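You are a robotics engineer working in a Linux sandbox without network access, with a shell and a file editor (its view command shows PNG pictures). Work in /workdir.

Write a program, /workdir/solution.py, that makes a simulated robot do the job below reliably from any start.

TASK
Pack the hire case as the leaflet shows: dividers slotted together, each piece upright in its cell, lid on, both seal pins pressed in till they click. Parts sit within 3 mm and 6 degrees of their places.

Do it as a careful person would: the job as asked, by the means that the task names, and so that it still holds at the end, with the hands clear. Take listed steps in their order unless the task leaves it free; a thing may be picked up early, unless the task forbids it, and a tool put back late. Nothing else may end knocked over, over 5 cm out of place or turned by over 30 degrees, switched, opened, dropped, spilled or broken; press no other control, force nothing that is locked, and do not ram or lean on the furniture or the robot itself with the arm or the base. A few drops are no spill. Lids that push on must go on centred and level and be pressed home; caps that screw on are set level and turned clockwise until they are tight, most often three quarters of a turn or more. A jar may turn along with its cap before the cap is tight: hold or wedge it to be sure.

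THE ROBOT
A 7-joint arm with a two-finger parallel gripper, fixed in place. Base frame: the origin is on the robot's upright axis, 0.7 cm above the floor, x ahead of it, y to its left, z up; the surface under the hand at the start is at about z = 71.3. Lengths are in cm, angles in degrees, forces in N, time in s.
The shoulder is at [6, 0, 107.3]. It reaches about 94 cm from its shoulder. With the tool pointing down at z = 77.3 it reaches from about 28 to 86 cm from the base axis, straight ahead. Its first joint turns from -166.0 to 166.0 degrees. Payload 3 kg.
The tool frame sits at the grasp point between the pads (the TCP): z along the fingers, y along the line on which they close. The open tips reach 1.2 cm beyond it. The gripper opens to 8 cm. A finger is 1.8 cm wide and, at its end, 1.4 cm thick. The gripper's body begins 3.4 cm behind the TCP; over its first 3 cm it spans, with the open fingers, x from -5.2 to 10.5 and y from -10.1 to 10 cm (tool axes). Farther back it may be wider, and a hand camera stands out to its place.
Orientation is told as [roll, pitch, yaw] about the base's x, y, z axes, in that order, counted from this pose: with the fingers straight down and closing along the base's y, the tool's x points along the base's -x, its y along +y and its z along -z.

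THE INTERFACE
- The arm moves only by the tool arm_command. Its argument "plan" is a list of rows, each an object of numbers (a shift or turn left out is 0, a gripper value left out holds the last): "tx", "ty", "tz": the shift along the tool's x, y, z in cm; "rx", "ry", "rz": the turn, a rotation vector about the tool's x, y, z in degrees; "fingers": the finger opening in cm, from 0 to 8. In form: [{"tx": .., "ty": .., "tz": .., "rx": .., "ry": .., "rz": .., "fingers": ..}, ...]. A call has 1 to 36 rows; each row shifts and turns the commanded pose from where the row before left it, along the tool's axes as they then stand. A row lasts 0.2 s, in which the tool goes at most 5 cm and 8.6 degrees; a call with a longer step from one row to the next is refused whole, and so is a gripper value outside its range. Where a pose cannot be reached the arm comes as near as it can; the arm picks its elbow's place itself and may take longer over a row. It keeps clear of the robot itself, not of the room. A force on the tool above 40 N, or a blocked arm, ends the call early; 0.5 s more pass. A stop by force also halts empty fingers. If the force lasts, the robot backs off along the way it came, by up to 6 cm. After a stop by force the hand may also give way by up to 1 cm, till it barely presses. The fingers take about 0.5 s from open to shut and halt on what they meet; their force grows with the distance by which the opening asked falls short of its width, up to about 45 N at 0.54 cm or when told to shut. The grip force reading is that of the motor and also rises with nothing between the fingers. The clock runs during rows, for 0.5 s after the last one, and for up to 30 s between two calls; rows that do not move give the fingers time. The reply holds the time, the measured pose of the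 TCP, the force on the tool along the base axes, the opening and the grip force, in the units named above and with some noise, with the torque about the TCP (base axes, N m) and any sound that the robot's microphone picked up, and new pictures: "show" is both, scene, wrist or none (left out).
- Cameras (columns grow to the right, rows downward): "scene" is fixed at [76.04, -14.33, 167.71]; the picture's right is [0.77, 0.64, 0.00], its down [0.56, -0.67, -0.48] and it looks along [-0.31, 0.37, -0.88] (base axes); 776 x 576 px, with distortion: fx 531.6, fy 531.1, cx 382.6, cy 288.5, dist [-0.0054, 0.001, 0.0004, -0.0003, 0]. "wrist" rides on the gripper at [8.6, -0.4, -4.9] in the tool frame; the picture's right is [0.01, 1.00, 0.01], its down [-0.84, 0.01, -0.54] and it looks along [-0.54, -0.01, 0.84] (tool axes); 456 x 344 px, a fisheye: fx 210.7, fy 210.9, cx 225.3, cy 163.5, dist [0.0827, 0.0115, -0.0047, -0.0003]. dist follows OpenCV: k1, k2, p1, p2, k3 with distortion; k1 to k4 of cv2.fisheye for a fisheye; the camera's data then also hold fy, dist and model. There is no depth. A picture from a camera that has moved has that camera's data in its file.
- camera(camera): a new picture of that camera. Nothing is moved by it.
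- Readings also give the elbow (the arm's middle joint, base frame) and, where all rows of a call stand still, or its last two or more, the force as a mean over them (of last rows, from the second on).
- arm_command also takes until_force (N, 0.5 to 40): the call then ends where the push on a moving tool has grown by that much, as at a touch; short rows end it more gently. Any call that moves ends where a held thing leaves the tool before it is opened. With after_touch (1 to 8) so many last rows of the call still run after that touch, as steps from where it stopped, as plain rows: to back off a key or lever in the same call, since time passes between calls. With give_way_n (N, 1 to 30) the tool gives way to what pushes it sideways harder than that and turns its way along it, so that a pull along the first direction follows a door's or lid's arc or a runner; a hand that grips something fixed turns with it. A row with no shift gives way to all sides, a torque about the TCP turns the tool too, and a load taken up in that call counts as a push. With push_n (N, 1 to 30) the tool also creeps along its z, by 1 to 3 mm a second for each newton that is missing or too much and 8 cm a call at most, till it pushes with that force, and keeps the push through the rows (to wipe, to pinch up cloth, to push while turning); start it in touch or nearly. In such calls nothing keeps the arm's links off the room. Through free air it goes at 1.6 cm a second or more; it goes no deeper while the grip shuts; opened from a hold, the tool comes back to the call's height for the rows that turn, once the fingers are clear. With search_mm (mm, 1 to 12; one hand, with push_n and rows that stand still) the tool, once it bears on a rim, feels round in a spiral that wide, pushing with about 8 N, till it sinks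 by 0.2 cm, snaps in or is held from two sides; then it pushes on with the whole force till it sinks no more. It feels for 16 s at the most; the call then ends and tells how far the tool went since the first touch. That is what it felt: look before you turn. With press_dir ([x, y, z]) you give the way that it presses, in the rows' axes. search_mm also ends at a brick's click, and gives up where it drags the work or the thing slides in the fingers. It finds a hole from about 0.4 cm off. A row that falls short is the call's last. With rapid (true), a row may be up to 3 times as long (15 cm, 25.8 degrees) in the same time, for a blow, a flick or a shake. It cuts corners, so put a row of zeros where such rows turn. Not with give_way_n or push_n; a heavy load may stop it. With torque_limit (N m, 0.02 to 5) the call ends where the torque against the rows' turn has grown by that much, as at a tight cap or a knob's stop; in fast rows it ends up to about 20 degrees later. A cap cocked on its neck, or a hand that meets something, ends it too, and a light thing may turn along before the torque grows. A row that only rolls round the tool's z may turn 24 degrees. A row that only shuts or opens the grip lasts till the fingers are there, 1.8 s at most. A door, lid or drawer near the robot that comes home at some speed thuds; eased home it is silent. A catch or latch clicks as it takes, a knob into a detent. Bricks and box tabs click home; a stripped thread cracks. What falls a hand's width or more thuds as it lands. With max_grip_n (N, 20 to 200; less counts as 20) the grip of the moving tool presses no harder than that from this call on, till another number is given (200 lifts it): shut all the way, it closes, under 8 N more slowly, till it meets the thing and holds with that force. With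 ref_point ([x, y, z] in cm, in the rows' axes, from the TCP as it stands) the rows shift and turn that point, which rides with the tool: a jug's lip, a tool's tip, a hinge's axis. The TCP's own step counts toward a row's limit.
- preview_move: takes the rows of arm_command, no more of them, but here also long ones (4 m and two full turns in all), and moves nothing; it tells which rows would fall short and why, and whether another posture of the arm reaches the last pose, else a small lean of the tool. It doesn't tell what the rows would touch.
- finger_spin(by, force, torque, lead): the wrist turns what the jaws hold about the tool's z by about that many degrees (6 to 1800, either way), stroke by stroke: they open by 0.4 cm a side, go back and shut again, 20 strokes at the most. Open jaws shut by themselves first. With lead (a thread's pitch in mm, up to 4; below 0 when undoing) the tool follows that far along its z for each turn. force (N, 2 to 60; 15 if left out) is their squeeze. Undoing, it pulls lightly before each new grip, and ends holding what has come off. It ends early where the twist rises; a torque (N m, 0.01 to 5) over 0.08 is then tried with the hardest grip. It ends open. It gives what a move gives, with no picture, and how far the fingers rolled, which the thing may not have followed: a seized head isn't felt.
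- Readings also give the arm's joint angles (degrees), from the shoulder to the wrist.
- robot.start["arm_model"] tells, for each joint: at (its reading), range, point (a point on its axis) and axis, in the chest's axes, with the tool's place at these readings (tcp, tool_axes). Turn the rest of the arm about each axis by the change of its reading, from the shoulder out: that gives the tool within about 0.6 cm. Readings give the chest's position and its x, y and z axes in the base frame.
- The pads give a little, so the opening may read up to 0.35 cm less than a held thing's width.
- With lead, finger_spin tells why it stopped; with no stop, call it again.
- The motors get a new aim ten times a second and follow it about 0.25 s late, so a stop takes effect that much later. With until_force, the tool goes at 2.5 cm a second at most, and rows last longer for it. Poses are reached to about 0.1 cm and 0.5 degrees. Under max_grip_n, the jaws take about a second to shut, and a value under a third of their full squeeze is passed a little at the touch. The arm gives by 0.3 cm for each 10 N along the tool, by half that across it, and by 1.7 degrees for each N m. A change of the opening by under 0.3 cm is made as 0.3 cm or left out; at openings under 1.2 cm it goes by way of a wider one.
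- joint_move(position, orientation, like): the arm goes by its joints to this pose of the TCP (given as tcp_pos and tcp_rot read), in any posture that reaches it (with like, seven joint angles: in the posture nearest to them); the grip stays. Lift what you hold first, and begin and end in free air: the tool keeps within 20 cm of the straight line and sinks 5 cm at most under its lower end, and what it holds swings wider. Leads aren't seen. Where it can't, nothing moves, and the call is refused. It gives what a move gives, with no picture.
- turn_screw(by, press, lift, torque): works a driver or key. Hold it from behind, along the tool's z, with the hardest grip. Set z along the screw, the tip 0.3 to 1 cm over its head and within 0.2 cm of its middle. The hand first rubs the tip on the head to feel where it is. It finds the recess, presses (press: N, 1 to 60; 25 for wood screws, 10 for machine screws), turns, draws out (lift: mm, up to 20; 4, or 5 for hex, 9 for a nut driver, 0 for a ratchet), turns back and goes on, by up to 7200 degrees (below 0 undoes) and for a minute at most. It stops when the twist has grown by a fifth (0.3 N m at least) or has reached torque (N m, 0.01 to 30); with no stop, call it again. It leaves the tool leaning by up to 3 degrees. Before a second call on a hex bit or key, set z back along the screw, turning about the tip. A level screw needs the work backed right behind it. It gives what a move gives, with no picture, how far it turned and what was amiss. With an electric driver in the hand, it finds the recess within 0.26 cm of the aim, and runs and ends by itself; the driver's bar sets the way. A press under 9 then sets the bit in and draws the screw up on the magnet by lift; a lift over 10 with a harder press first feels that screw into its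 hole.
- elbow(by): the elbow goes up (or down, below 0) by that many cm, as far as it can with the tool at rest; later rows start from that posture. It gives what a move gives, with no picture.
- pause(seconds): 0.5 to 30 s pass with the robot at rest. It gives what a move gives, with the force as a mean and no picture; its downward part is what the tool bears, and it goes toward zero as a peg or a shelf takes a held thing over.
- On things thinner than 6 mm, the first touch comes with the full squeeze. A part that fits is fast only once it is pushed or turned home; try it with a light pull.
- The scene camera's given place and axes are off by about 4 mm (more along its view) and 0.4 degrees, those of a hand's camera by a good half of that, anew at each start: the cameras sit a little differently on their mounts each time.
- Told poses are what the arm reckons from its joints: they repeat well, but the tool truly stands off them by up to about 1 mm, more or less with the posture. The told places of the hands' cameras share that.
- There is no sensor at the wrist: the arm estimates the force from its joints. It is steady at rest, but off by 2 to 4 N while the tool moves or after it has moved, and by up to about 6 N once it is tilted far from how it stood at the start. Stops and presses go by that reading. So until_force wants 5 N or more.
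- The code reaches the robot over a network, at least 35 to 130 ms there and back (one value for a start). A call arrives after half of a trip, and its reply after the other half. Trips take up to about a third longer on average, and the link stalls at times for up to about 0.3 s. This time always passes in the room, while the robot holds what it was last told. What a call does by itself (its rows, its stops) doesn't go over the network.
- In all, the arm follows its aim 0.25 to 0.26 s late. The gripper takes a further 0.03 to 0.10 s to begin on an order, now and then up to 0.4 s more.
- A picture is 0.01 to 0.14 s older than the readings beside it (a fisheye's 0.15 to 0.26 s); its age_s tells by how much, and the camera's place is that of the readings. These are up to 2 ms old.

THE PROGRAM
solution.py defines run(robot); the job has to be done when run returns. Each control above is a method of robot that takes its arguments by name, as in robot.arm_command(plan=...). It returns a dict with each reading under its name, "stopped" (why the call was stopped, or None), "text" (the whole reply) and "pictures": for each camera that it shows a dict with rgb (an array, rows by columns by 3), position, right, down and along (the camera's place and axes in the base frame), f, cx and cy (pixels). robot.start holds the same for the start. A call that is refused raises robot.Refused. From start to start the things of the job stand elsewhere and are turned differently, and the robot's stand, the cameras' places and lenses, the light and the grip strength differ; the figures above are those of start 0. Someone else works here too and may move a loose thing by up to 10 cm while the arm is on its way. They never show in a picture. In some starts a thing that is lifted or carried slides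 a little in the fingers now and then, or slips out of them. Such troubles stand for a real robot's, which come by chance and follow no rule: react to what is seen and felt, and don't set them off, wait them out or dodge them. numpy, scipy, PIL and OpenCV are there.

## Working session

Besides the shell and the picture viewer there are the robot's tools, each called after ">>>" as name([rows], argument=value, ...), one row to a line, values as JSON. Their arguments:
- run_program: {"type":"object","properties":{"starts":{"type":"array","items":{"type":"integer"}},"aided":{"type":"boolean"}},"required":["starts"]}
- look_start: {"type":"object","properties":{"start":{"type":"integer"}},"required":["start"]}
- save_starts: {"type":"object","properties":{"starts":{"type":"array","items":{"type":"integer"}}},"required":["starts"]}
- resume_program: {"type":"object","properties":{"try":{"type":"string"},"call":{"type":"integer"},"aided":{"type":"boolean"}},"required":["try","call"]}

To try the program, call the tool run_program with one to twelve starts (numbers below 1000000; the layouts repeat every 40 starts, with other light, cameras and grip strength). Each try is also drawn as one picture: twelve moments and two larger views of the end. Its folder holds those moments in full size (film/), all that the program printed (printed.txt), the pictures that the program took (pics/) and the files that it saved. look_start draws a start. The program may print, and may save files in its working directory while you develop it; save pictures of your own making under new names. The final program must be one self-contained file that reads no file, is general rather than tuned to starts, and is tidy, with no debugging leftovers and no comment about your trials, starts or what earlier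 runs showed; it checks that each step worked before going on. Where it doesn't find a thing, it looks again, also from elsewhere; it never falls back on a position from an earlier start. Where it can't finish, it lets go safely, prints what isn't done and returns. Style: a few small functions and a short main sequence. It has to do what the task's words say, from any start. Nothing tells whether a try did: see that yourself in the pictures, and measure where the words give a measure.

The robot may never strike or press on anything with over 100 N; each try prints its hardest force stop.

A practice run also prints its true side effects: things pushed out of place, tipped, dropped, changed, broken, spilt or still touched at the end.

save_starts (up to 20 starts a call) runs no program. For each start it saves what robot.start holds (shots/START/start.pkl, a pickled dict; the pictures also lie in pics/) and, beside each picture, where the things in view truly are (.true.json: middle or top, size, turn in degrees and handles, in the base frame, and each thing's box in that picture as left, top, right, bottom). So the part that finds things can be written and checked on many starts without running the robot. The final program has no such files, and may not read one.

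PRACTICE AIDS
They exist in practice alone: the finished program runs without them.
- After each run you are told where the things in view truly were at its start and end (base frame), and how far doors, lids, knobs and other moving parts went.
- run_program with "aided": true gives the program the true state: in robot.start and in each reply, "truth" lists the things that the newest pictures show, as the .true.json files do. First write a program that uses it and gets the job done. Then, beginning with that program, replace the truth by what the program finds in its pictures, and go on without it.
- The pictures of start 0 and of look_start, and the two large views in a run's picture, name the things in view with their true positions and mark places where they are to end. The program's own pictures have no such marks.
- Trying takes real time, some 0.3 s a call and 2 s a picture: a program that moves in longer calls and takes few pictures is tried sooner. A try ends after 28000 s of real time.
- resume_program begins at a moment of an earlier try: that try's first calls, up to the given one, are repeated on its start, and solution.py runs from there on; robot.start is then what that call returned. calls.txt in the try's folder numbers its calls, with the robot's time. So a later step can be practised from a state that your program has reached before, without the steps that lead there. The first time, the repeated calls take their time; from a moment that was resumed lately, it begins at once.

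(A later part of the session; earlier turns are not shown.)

```bash
cd /workdir && wc -l src/*.py && cat src/a_base.py src/a_fit.py src/e_bench.py
```

```text
  382 src/a_base.py
  142 src/a_fit.py
  118 src/b_case.py
  136 src/c_cups.py
  232 src/d_parts.py
  247 src/e_bench.py
   48 src/f_case.py
  212 src/g_dividers.py
   92 src/h_cups.py
   59 src/i_lid.py
  124 src/j_pins.py
   45 src/z_main.py
 1837 total
"""Packs the hire case: dividers, twelve pieces, the lid and both seal pins.

Lengths are in cm and angles in degrees. The parts' sizes are nominal ones; they are
multiplied by a scale that is measured on the case.
"""
from contextlib import suppress
from dataclasses import dataclass, field, replace
from itertools import product

import cv2
import numpy as np
from scipy import ndimage
from scipy.optimize import least_squares
from scipy.spatial.transform import Rotation

X, Y, Z = np.eye(3)

# The robot.
DOWN = np.diag([-1.0, 1.0, -1.0])
SHOULDER = np.array([6.0, 0.0, 107.3])
WRIST_BEHIND, WRIST_ASIDE, WRIST_REACH = 20.7, 8.8, (21.5, 71.5)
YAW_RANGE = (-95.0, 185.0)      # in which the hand turns easily, against the arm's heading
TIP, FINGER_WIDTH, FINGER_THICKNESS = 1.2, 1.8, 1.4
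ROUGH_WORK_HEIGHT = 72.0

# The parts. The case's frame lies on the mat under its middle, with x along the case.
MAT_SIZE, MAT_THICKNESS = np.array([84.8, 33.6]), 0.6
CELL, WALL, FLOOR = 6.0, 0.3, 0.4
RIM = np.array([12.15, 9.15, 4.4])
LEDGE = np.array([12.75, 9.75, 3.2])
LUG = np.array([15.8, 1.5, 3.2])
HOLE_X, HOLE_RADIUS = 14.65, 0.4


class Trouble(Exception):
    """A step didn't work out."""


class NoRoom(Trouble):
    """The hand can't get to a thing as it is."""


# ---------------------------------------------------------------- geometry

def unit(v):
    return v / np.maximum(np.linalg.norm(v, axis=-1, keepdims=True), 1e-9)


def norm(v):
    return np.linalg.norm(v, axis=-1)


def flat(v):
    return v * [1.0, 1.0, 0.0]


def turn(vector):
    """The matrix of a rotation vector."""
    return cv2.Rodrigues(np.radians(np.asarray(vector, float)))[0]


def turn_vector(matrix):
    return Rotation.from_matrix(matrix).as_rotvec(degrees=True)


def swing(a, b):
    """The shortest rotation vector that takes direction a to direction b."""
    axis = np.cross(a, b)
    return unit(axis) * np.degrees(np.arctan2(norm(axis), a @ b))


def heading(v):
    return np.degrees(np.arctan2(v[1], v[0]))


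def towards(yaw):
    return turn(yaw * Z)[:, 0]


def wrap(angle, period=360.0):
    return (angle + period / 2) % period - period / 2


@dataclass
class Pose:
    """A place and axes; pose @ pose composes, pose(points) maps points out of the frame."""
    p: np.ndarray
    R: np.ndarray = field(default_factory=lambda: np.eye(3))

    def __call__(self, points):
        return self.p + np.asarray(points) @ self.R.T

    def __matmul__(self, other):
        return Pose(self(other.p), self.R @ other.R)

    def local(self, points):
        return (points - self.p) @ self.R

    def inverse(self):
        return Pose(-self.p @ self.R, self.R.T)

    def shifted(self, by):
        return Pose(self.p + by, self.R)

    def nudged(self, step):
        """Shifted by step[:3] and turned by step[3:6], in its own axes."""
        return self @ Pose(np.asarray(step[:3], float), turn(step[3:6]))

    def step_to(self, other):
        """The step by which this pose is nudged to the other."""
        return np.r_[self.local(other.p), turn_vector(self.R.T @ other.R)]

    @property
    def yaw(self):
        return heading(self.R[:, 0])


def grid(xs, ys, z=0.0):
    """Points on a level plane, as rows (y) by columns (x) by 3."""
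    x, y = np.meshgrid(xs, ys)
    return np.stack([x, y, np.full(x.shape, z)], -1)


# ---------------------------------------------------------------- pictures

def sample(image, pixels):
    """The image's values at pixels of any shape, interpolated."""
    spots = pixels.reshape(-1, 2).astype(np.float32)
    padded = np.pad(spots, ((0, -len(spots) % 512 or 512), (0, 0))).reshape(-1, 512, 2)
    values = cv2.remap(image, padded, None, cv2.INTER_LINEAR, borderMode=cv2.BORDER_REPLICATE)
    values = values.reshape((-1,) + image.shape[2:])[:len(spots)]
    return values.reshape(pixels.shape[:-1] + image.shape[2:])


class View:
    """A picture with its camera. Colours are logarithms, so that light only adds to them."""

    def __init__(self, picture, mount=None, tool=None, opening=None):
        self.data, self.tool = picture, tool
        self.mount = np.zeros(6) if mount is None else mount
        axes = np.array([picture["right"], picture["down"], picture["along"]]).T
        self.told = Pose(np.array(picture["position"]), Rotation.from_matrix(axes).as_matrix())
        self.colour = cv2.GaussianBlur(np.log(picture["rgb"].astype(np.float32) + 12), (0, 0), 0.6)
        self.clear = self._clear_pixels(opening)

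    @property
    def camera(self):
        return self.told.nudged(self.mount)

    def project(self, points):
        x, y, z = np.moveaxis(self.camera.local(points), -1, 0)
        data, k = self.data, self.data["dist"]
        r = np.hypot(x, y) + 1e-9
        if data["model"] == "fisheye":
            t = np.minimum(np.arctan2(r, z), 1.5)
            gain = t * np.polyval([k[3], k[2], k[1], k[0], 1], t * t) / r
        else:
            t = np.minimum(r / np.maximum(z, 1e-3), 1.5)
            gain = t * np.polyval([k[4], k[1], k[0], 1], t * t) / r
        return np.stack([data["f"] * gain * x + data["cx"], data["fy"] * gain * y + data["cy"]], -1)

    def shows(self, pixels):
        return sample(self.clear, pixels) > 0.99

    def blot(self, mask, points):
        """Zeroes the mask where the convex hull of the points appears."""
        hull = cv2.convexHull(np.round(self.project(points)).astype(np.int32))
        cv2.fillConvexPoly(mask, hull, 0)

    def _clear_pixels(self, opening):
        """1 where the picture shows the room: not its border, its black corners or the hand."""
        dark = cv2.blur(self.data["rgb"].max(2), (5, 5)) < 12
        patches = ndimage.label(dark)[0]
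        corners = patches[[0, 0, -1, -1], [0, -1, 0, -1]]
        mask = np.float32(~(dark & np.isin(patches, corners)))
        if self.tool is not None:
            for solid in hand_solids(opening):
                self.blot(mask, self.tool(solid))
        return cv2.erode(mask, np.ones((9, 9)), borderValue=0)


def box_corners(xs, ys, zs):
    return np.array(list(product(xs, ys, zs)), float)


def hand_solids(opening):
    """Convex pieces of the fingers and of the palm, in the tool's frame."""
    solids = [box_corners((-2.4, 2.4), (y, y + 2), (-3.4, -7)) for y in range(-10, 10, 2)]
    for side in (-1, 1):
        inner = opening / 2 - 0.1
        tip = box_corners((-1, 1), side * (inner + np.array([0, 1.7])), (TIP, -0.9))
        root = box_corners((-1.2, 1.2), side * (inner + np.array([0, 2.9])), (-2.4, -3.8))
        solids += [tip, np.vstack([tip[1::2], root])]
    return solids


# ---------------------------------------------------------------- the arm

def hand(yaw, pitch=0.0):
    """The tool's axes with the camera facing yaw; pitch raises the camera's side."""
    return turn(yaw * Z) @ turn(pitch * Y) @ DOWN


def outward(point):
    return heading(point - SHOULDER)


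def polar(pose):
    """A tool pose as heading, radius, height, the hand's own yaw and its lean."""
    azimuth = outward(pose.p)
    axes = turn(-azimuth * Z) @ pose.R
    lean = swing(-Z, axes[:, 2])
    middle = np.mean(YAW_RANGE)
    yaw = wrap(heading(-(turn(-lean) @ axes)[:, 0]) - middle) + middle
    return np.array([azimuth, norm(flat(pose.p - SHOULDER)), pose.p[2], yaw, *lean[:2]])


def from_polar(values):
    azimuth, radius, height, yaw, *lean = values
    return Pose(flat(SHOULDER) + radius * towards(azimuth) + height * Z,
                turn(azimuth * Z) @ turn([*lean, 0]) @ hand(yaw))


def stretch(pose):
    """The distance from the shoulder to the wrist."""
    along = pose.R[:, 2]
    behind = pose.p - WRIST_BEHIND * along - SHOULDER
    return norm(behind - WRIST_ASIDE * unit(behind - (behind @ along) * along))


def strain(pose):
    """How awkward a pose is for the arm: 0 in the middle of its ranges, infinite beyond them."""
    yaw, length = polar(pose)[3], stretch(pose)
    if not WRIST_REACH[0] < length < WRIST_REACH[1]:
        return np.inf
    return max(YAW_RANGE[0] - yaw, yaw - YAW_RANGE[1], 0) / 10 + abs(yaw - np.mean(YAW_RANGE)) / 400


def within_reach(pose):
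    """The pose, moved towards or away from the robot as far as the arm's length asks."""
    out = towards(outward(pose.p))
    for _ in range(60):
        excess = stretch(pose) - np.clip(stretch(pose), *WRIST_REACH)
        if abs(excess) < 0.01:
            break
        pose = pose.shifted(-excess * out)
    return pose


def straight(start, end, step):
    """Poses along a straight line, one for each row."""
    spin = turn_vector(start.R.T @ end.R)
    count = int(max(norm(end.p - start.p) / step, norm(spin) / min(8.0, 8 * step))) + 1
    return [Pose(start.p + t * (end.p - start.p), start.R @ turn(t * spin))
            for t in np.arange(1, count + 1) / count]


def sweep(start, end):
    """Poses on an arc round the robot, on which the last joint stays in its range."""
    a, b = polar(start), polar(end)
    change = b - a
    way = norm([np.radians(change[0]) * max(a[1], b[1]), change[1], change[2]])
    spin = abs(change[0] + change[3]) + norm(change[4:])
    count = int(max(way / 4.4, spin / 7.8)) + 1
    knots = [within_reach(from_polar(a + change * i / count)) for i in range(1, count)]
    return [pose for p, q in zip([start] + knots, knots + [end]) for pose in straight(p, q, 4.9)]


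def rows_through(poses):
    names = ("tx", "ty", "tz", "rx", "ry", "rz")
    return [dict(zip(names, a.step_to(b).tolist())) for a, b in zip(poses, poses[1:])]


def squeeze(width):
    """The opening to ask for in order to hold a thing of this width."""
    return max(0.4 * width - 0.1, 0.03)


class Arm:
    """Moves the tool by absolute poses and keeps the latest readings."""

    def __init__(self, robot):
        self.robot = robot
        self.mount = np.zeros(6)        # correction of the hand camera's told pose
        self._read(robot.start)
        self.aim = self.pose
        self.eye = self.pose.local(np.array(robot.start["pictures"]["wrist"]["position"]))

    def _read(self, reply):
        self.reply, self.opening = reply, reply["width"]
        turned = Rotation.from_euler("xyz", reply["tcp_rot"], degrees=True).as_matrix()
        self.pose = Pose(np.array(reply["tcp_pos"], float), turned @ DOWN)

    def _command(self, name, **arguments):
        try:
            self._read(getattr(self.robot, name)(**arguments))
        except self.robot.Refused as refusal:
            raise Trouble(str(refusal)) from refusal

    def view(self):
        return View(self.reply["pictures"]["wrist"], self.mount, self.pose, self.opening)

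    def follow(self, poses, fingers=None, show="none", until_force=None):
        """Runs through the poses. Returns False where a touch, as asked for, ended that early."""
        guard = {"until_force": until_force} if until_force else {}
        for first in range(0, len(poses), 36):
            start, part = self.aim, poses[first:first + 36]
            rows = rows_through([start] + part)
            if fingers is not None:
                rows[0]["fingers"] = float(np.clip(fingers, 0, 8))
            self._command("arm_command", plan=rows, show="none" if poses[first + 36:] else show, **guard)
            self.aim = part[-1]
            if "as much as was asked" in (self.reply["stopped"] or ""):
                way = unit(self.aim.p - start.p)
                nearest = min([start] + part, key=lambda pose: norm(pose.step_to(self.pose)))
                self.aim = nearest.shifted((self.pose.p - nearest.p) @ way * way)
                return False
            self._check_stop()
        return True

    def trim(self):
        """Draws the reckoned aim towards the measured pose; for an arm at rest in free air."""
        error = self.aim.step_to(self.pose)
        self.aim = self.aim.nudged(error if norm(error[:3]) > 0.3 or norm(error[3:]) > 1 else 0.3 * error)

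    def grip(self, *openings):
        """Moves the fingers through the openings, one for each row."""
        rows = [{"fingers": float(min(opening, 8))} for opening in openings + openings[-1:] * 2]
        self._command("arm_command", plan=rows)
        self._check_stop()

    def close_on(self, width):
        """Comes up to a thing of this width before squeezing it, so that the pads don't strike it."""
        near = width + 0.05
        squeezes = np.arange(near, max(squeeze(width) + 0.3, near - 1), -0.32)
        self.grip(*np.arange(near, self.opening - 0.3, 0.6)[::-1], near, *squeezes, squeeze(width))

    def _check_stop(self):
        if self.reply["stopped"] or "out of reach" in self.reply["text"]:
            self.aim = self.pose
            raise Trouble(self.reply["stopped"] or "a pose is out of reach")

    def feel(self, pose, force=7, step=0.5):
        """Goes slowly towards the pose. Returns whether it got there without meeting anything."""
        return self.follow(straight(self.aim, pose, step), until_force=force)

    def shift(self, by, step=0.7):
        self.follow(straight(self.aim, self.aim.shifted(by), step))

    def sink(self, depth, force=6, step=0.2):
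        """Goes down until it meets something, by the depth at most. Returns whether it did."""
        return not self.feel(self.aim.shifted(-depth * Z), force, step)

    def is_wound_up(self):
        return abs(self.reply["joint angles"][2]) > 80

    def unwind(self):
        """Takes the posture with the elbow over the arm's line again; the hand needs room for it."""
        angles = Rotation.from_matrix(self.aim.R @ DOWN).as_euler("xyz", degrees=True)
        self._command("joint_move", position=self.aim.p.tolist(), orientation=angles.tolist(),
                      like=[float(outward(self.aim.p)), 0, 0, 110, 0, 70, 0])
        self.aim = self.pose

    def route(self, pose, height):
        """Poses that lead up to the height, across and down to the pose."""
        if norm(flat(pose.p - self.aim.p)) < 1.5 and norm(turn_vector(self.aim.R.T @ pose.R)) < 5:
            return straight(self.aim, pose, 2.5)
        up = within_reach(self.aim.shifted(max(height - self.aim.p[2], 0) * Z))
        over = within_reach(pose.shifted(max(height - pose.p[2], 0) * Z))
        return straight(self.aim, up, 2.5) + sweep(up, over) + straight(over, pose, 2.0)

    def can_follow(self, poses):
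        knots = poses[::-(len(poses) // 36 + 1)][::-1]
        return "would fall short" not in self.robot.preview_move(plan=rows_through([self.aim] + knots))

    def vantages(self, target, distance, yaw, slant):
        """Poses whose camera looks down on the target, those nearest to the yaw and slant first."""
        for extra, aside, ahead in product((0, 8, -8, 16, -16, 24, 32, 40), (0, 30, -30), (28, 38, 18)):
            facing = outward(target) + yaw + aside
< truncated lines 394-484 >
...np.where((here >= before) & (here > after), np.maximum(here, 0), 0)
    best = np.arange(len(edges)), np.argmax(np.sqrt(peaks) / (1 + (offsets / span) ** 2), 1)
    bend = np.minimum(before - 2 * here + after, -1e-9)
    found = offsets[best[1]] + np.clip((before - after) / bend, -1, 1)[best] / 8
    return pixels + found[:, None] * normals, normals, peaks[best]


@dataclass
class Fit:
    pose: Pose
    growth: float       # the thing's size against the model's
    support: float      # the share of the edges in view that are where the model has them


def refine(views, pose, model, doubt, spans=(5, 3, 2)):
    """Moves a model until its edges meet those in the pictures.

    model(view, pose) lists (edges, contrast). doubt tells how unsure the start is: three shifts
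    and three turns in the thing's axes, then, if wanted, its growth and the hand camera's mount.
    """
    doubt = np.pad(np.array(doubt, float), (0, 13 - len(doubt)))
    spread = np.diag(doubt)[:, doubt > 0]
    mount, first_mount = views[0].mount, views[0].mount.copy()

    def apply(free):
        values = spread @ free
        mount[:] = first_mount + values[7:]
        return pose.nudged(values), 1 + values[6]

    def misses(free):
        placed, growth = apply(free)
        return np.concatenate([np.sum((view.project(placed(points * growth)) - pixels) * normals, 1)
                               for view, points, pixels, normals in matches])

    def cost(free):
        miss = misses(free) / (0.25 * span)
        return np.r_[np.sign(miss) * np.sqrt(np.log1p(miss ** 2)), free]

    free = np.zeros(spread.shape[1])
    for span in spans:
        (placed, growth), matches, in_view = apply(free), [], 0
        for view in views:
            parts, slack = [], np.clip(20 / norm(view.camera.p - placed.p), 1, 2)
            for edges, contrast in model(view, placed):
                edges = edges[view.shows(view.project(placed(edges[:, 0] * growth)))]
                pixels, normals, strength = find_edges(view, placed(edges * growth), contrast, slack * span)
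                parts.append([values[strength > 0.03] for values in (edges[:, 0], pixels, normals / slack)])
                in_view += len(edges)
            matches.append((view, *map(np.vstack, zip(*parts))))
        free = least_squares(cost, free, method="lm", ftol=1e-3).x
    return Fit(*apply(free), np.sum(np.abs(misses(free)) < 0.9) / max(in_view, 12))


def best_fit(views, guesses, model, doubt, spans):
    return max((refine(views, guess, model, doubt, spans) for guess in guesses), key=lambda fit: fit.support)


# ---------------------------------------------------------------- keeping clear of things

TRAVEL_HEIGHT = 15.0
STORE = np.array([-27.6, -9.9, 0.0])      # the middle of the dividers' clips, in the mat's frame


@dataclass
class Grasp:
    frame: Pose         # the thing's pose
    grip: Pose          # the tool's pose in that frame
    width: float
    slack: float        # by how much the fingers open wider
    cost: float = 0.0
    thing: object = None

    @property
    def pose(self):
        return self.frame @ self.grip

    @property
    def opening(self):
        return self.width + self.slack


def hand_boxes(opening):
    """The hand as boxes in the tool's frame, by their ranges in x, y and z; the fingers' come first."""
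    inner = opening / 2
    finger = [(0.9, FINGER_THICKNESS, (-0.5, TIP)), (1.0, 1.8, (-1.2, -0.5)), (1.1, 2.3, (-2, -1.2)), (1.1, 2.7, (-3.7, -2))]
    boxes = [[(-half, half), sorted([side * inner, side * (inner + thick)]), zs]
             for half, thick, zs in finger for side in (-1, 1)]
    return np.array(boxes + [[(-2.2, 2.2), (-10.1, 10.1), (-5, -3.6)], [(-3.2, 3.2), (-10.1, 10.1), (-11, -5)],
                             [(-5.3, 11.4), (-2.5, 2.5), (-11, -5.1)], [(-5.5, 5.5), (-5.5, 5.5), (-28, -11)]])


def wrist_gap(pose, cloud, ground):
    """How far the wrist and the forearm's end beside it stay off the points and the ground."""
    along = pose.R[:, 2]
    axle = unit(np.cross(towards(outward(pose.p)) - 0.3 * Z, along))
    wrist = pose.p - WRIST_BEHIND * along - WRIST_ASIDE * np.cross(along, axle)
    return min(norm(cloud - centre).min(initial=centre[2] - ground) - 6 for centre in (wrist, wrist + 11 * axle))


def gaps(pose, opening, cloud, ground):
    """How far each finger and the hand's body, which is given extra room, stay off the points and the ground."""
    boxes = hand_boxes(opening)
    points = pose.local(cloud[norm(cloud - pose([0, 0, -8])) < 23])
    out = np.abs(points[:, None] - boxes.mean(2)) - np.ptp(boxes, axis=2) / 2
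    lowest = pose.p[2] + np.sum(np.min(boxes * pose.R[2, :, None], 2), 1)
    free = np.minimum(np.min(norm(out.clip(0)) + out.max(2).clip(None, 0), 0, initial=9.0), 4 * (lowest - ground))
    return np.array([free[:8:2].min(), free[1:8:2].min(), min(free[8:].min() - 0.3, wrist_gap(pose, cloud, ground))])


def block_cloud(x, y, z):
    """Points on the sides and the top of a block that stands round the origin."""
    xs, ys = (np.linspace(-half, half, int(half / 0.3) + 2) for half in (x, y))
    top = grid(xs, ys, z)
    border = np.vstack([top[0], top[-1], top[:, 0], top[:, -1]])
    return np.vstack([top[::2, ::2].reshape(-1, 3)] + [border - drop * Z for drop in np.arange(0, z, 1.25)])


def cup_cloud(cup, scale):
    height = cup.kind.height
    rings = [ring(CUP_RADIUS, z, 24) for z in np.linspace(0.5, height, 5)] + [ring(1.0, height, 6)]
    return cup.pose(scale * np.vstack(rings))


class Bench:
    """What is known of the things on the table, and the moves that keep clear of them."""

    def __init__(self, robot):
        self.arm = Arm(robot)
        self.scale = 1.0
        self.mat = self.case = self.leaflet = self.lid = None
        self.dividers, self.cups = [], []       # those that aren't packed yet
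        self.packed = set()                     # the kinds and cells of the cups in the case
        self.held = None                        # the grasp of what is in the hand
        self.pins, self.holders = [], []
        self.tried = []                         # the tool poses chosen since the last part was packed
        self.mirages = []                       # where a cup seemed to be, but a close look showed none
        self.last_trouble = "a part isn't seen in its place"

    @property
    def store(self):
        return self.mat @ Pose(self.scale * STORE)

    def obstacles(self):
        scale = self.scale
        parts = [self.store(scale * (block_cloud(0.5, 5.8, CLIP_HEIGHT) + x * X)) for x in (CLIP_X, -CLIP_X)]
        parts += [foot + scale * ring(HOLDER_RADIUS, z, 12) for foot in self.holders for z in (0.8, 1.6, HOLDER_HEIGHT)]
        parts += [pin(solid) for pin in self.pins for solid in pin_solids(scale)]
        if self.case:
            parts += [self.case(scale * block_cloud(*size)) for size in (RIM, LEDGE, LUG)]
        if self.lid:
            parts += [self.lid(scale * block_cloud(*size)) for size in (LID, HANDLE, (*LUG[:2], TAB_THICKNESS))]
        if self.leaflet:
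            width, height = LEAFLET_SIZE
            parts += [self.leaflet(grid(np.arange(-1.5, width + 2) - width / 2, np.arange(height), 0.3).reshape(-1, 3))]
        parts += [d.pose(scale * block_cloud(d.length / 2, WALL / 2, DIVIDER_HEIGHT)) for d in self.dividers]
        cups = self.cups + [Cup(kind, self.at(x, y, FLOOR)) for kind, x, y in self.packed]
        return np.vstack(parts + [cup_cloud(cup, scale) for cup in cups])

    def ground(self, point):
        return on_ground(point, self.mat, self.scale)

    def at(self, x, y, z=0.0, yaw=0.0):
        """A pose that is given in the case's frame and in nominal lengths."""
        return self.case.nudged([*self.scale * np.array([x, y, z]), 0, 0, yaw])

    def route(self, pose):
        """The lowest way to the pose on which the hand stays clear."""
        cloud = self.obstacles()
        cloud = cloud[cloud[:, 2] > self.mat.p[2] + TRAVEL_HEIGHT - 6]
        for height in self.mat.p[2] + TRAVEL_HEIGHT + np.array([0, 5, 10, 16]):
            poses = self.arm.route(pose, height)
            if all(gaps(step, 8, cloud, 0).min() > 1 for step in poses if step.p[2] > height - 0.1):
                break
        return poses

    def go(self, pose, fingers=None):
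        self.arm.follow(self.route(pose), fingers)

    def look_from(self, pose, fingers=None):
        self.arm.follow(self.route(pose) + [pose] * 2, fingers, show="wrist")
        self.arm.trim()
        return self.arm.view()

    def look_at(self, target, distance, yaw=0, slant=4):
        """A view of the target, with the fingers out of the way; the yaw counts from the arm's heading."""
        cloud, fingers = self.obstacles(), None if self.held else 8
        if self.arm.is_wound_up() and not self.held:
            self.go(from_polar([outward(self.mat.p), 40, self.mat.p[2] + 35, 0, 0, 0]))
            self.arm.unwind()
            print("  unwound", self.arm.reply["joint angles"])  #D
        for pose in self.arm.vantages(target, distance, yaw, slant):
            if strain(pose) < 1.2 and gaps(pose, 8, cloud, self.mat.p[2] + 7).min() > 2:
                return self.look_from(pose, fingers)
        return self.look_from(within_reach(Pose(target + 28 * Z, hand(outward(target)))), fingers)

    def free_spots(self):
        """Level frames on the mat with room round them, turned every way, and how unhandy each is."""
        cloud = self.obstacles()
        for spot in self.mat(self.scale * grid(np.arange(-36, 37, 4), np.arange(-11, 12, 3.6))).reshape(-1, 3):
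            room = norm(flat(cloud - spot)).min()
            for yaw in range(0, 360 * (room > 4), 30):
                yield Pose(spot, turn(yaw * Z)), 10 / room + abs(norm(flat(spot - SHOULDER)) - 48) / 15

    def choose(self, grasps, room, least=0.05):
        """The cheapest grasp in reach with the least gap round the hand; less than room counts against it."""
        def effort(grasp):
            pose = grasp.pose
            repeats = sum(norm(pose.p - old.p) + 3 * np.abs(pose.R - old.R).max() < 1 for old in self.tried)
            return grasp.cost + strain(pose) + repeats

        cloud, rated = self.obstacles(), []
        for cost, grasp in sorted(((effort(grasp), grasp) for grasp in grasps), key=lambda pair: pair[0]):
            if cost == np.inf or len(rated) >= 12 and cost > rated[11][0]:
                break
            free = gaps(grasp.pose, grasp.opening, cloud, self.ground(grasp.pose.p)[2])
            if free[:2].min() > least and free[2] > 0.05:
                cost += 3 * np.sum(np.maximum(1 - free / room, 0) ** 2)
                rated = sorted(rated + [(cost, grasp)], key=lambda pair: pair[0])
        for _, grasp in rated[:12]:
            if self.arm.can_follow(self.route(grasp.pose)):
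                self.tried.append(grasp.pose)
                return grasp
        raise NoRoom("the hand has no room")

    def above(self, pose, height=TRAVEL_HEIGHT):
        return within_reach(pose.shifted((self.mat.p[2] + height - pose.p[2]) * Z))

    def lower(self, pose):
        """Feels its way down to the pose, making up for the arm's lag on the last stretch."""
        arm = self.arm
        if not arm.feel(pose.shifted(2 * Z)):
            return False
        return arm.feel(pose.shifted(0.7 * flat(arm.aim.p - arm.pose.p)), step=0.3)

    def reach(self, pose):
        if not self.lower(pose) and self.arm.pose.p[2] > pose.p[2] + 0.35:
            raise Trouble("something is in the hand's way")

    def take(self, grasp):
        """Goes down on a thing from above and closes on it."""
        arm = self.arm
        self.reach(grasp.pose)
        self.held = grasp
        arm.close_on(grasp.width)
        if not self.holding() or arm.opening > 1.1 * grasp.width + 0.15:
            raise Trouble("the fingers missed")
        error = grasp.pose.inverse() @ arm.pose
        kept = Pose(error.p * [1, 0, 1], turn(turn_vector(error.R) * Y))    # the pads square up the rest
        self.held = replace(grasp, grip=grasp.grip @ kept)

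    def holding(self):
        return self.arm.opening > squeeze(self.held.width) + 0.1 and "left the tool" not in self.arm.reply["text"]

    def load(self):
        """The pose of the thing in the hand."""
        return self.arm.pose @ self.held.grip.inverse()

    def set_down(self, place, gap=0.4, force=6):
        """Lowers the thing in the hand until it rests. Returns how far over its place that is."""
        if self.lower((place @ self.held.grip).shifted(gap * Z)):
            self.arm.sink(gap + 0.8, force, 0.15)
        print("  down", place.local(self.load().p), turn_vector(place.R.T @ self.load().R), self.arm.opening)  #D
        return self.load().p[2] - place.p[2]

    def release(self, slack=1.2):
        width, self.held = max(self.held.width, self.arm.opening), None
        self.arm.grip(width + min(slack, 0.4), width + slack)
        self.arm.shift(3 * Z)

    def let_go(self):
        """Puts what is still in the hand down at its grasp's frame, and raises the hand."""
        if self.held and self.holding() and norm(self.arm.pose.p - self.held.pose.p) > 0.5:
            self.go(self.above(self.held.pose, 12))
            self.set_down(self.held.frame, 1.2)
        if self.held:
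            self.release(self.held.slack)
        self.go(self.above(self.arm.aim, max(TRAVEL_HEIGHT, self.arm.aim.p[2] - self.mat.p[2])))

    def press(self, spot, proud, force):
        """Presses a thing that stands proud down to the spot with shut fingers. Returns what is left, and any sound."""
        arm = self.arm
        home = min((spot @ Pose(TIP * Z, hand(yaw)) for yaw in (0, 180)), key=strain)
        self.go(home.shifted((proud + 4) * Z), fingers=0)
        self.lower(home.shifted((proud + 0.6) * Z))
        arm.sink(proud + 2, force, 0.15)
        left, sound = arm.pose.p[2] - home.p[2], str(arm.reply.get("heard"))
        print("  pressed", home.local(arm.pose.p), sound)  #D
        arm.shift(4 * Z)
        return left, sound

    def track_case(self, views):
        """Updates the case's pose; where the views don't show it at its place, looks for it from higher up."""
        model = case_model(self.scale)
        fit = refine(views, self.case, model, (0.3, 0.3, 0, 0, 0, 1), (5, 3, 2))
        if norm(fit.pose.p - self.case.p) > 0.12 or fit.support < 0.6: print("  track", self.case.local(fit.pose.p), round(fit.pose.yaw - self.case.yaw, 2), round(fit.support, 2))  #D
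        if fit.support < 0.55:
            views = [self.look_at(self.case.p, 36), self.look_at(self.case.p, 28, 90)]
            fit = best_fit(views, [self.case, spot_case(views, self.case)], model, (1, 1, 0, 0, 0, 3), (8, 5, 3, 2))
            print("  track again", self.case.local(fit.pose.p), round(fit.pose.yaw - self.case.yaw, 2), round(fit.support, 2))  #D
        if fit.support < 0.4:
            raise Trouble("the case isn't to be seen")
        self.case = fit.pose
```

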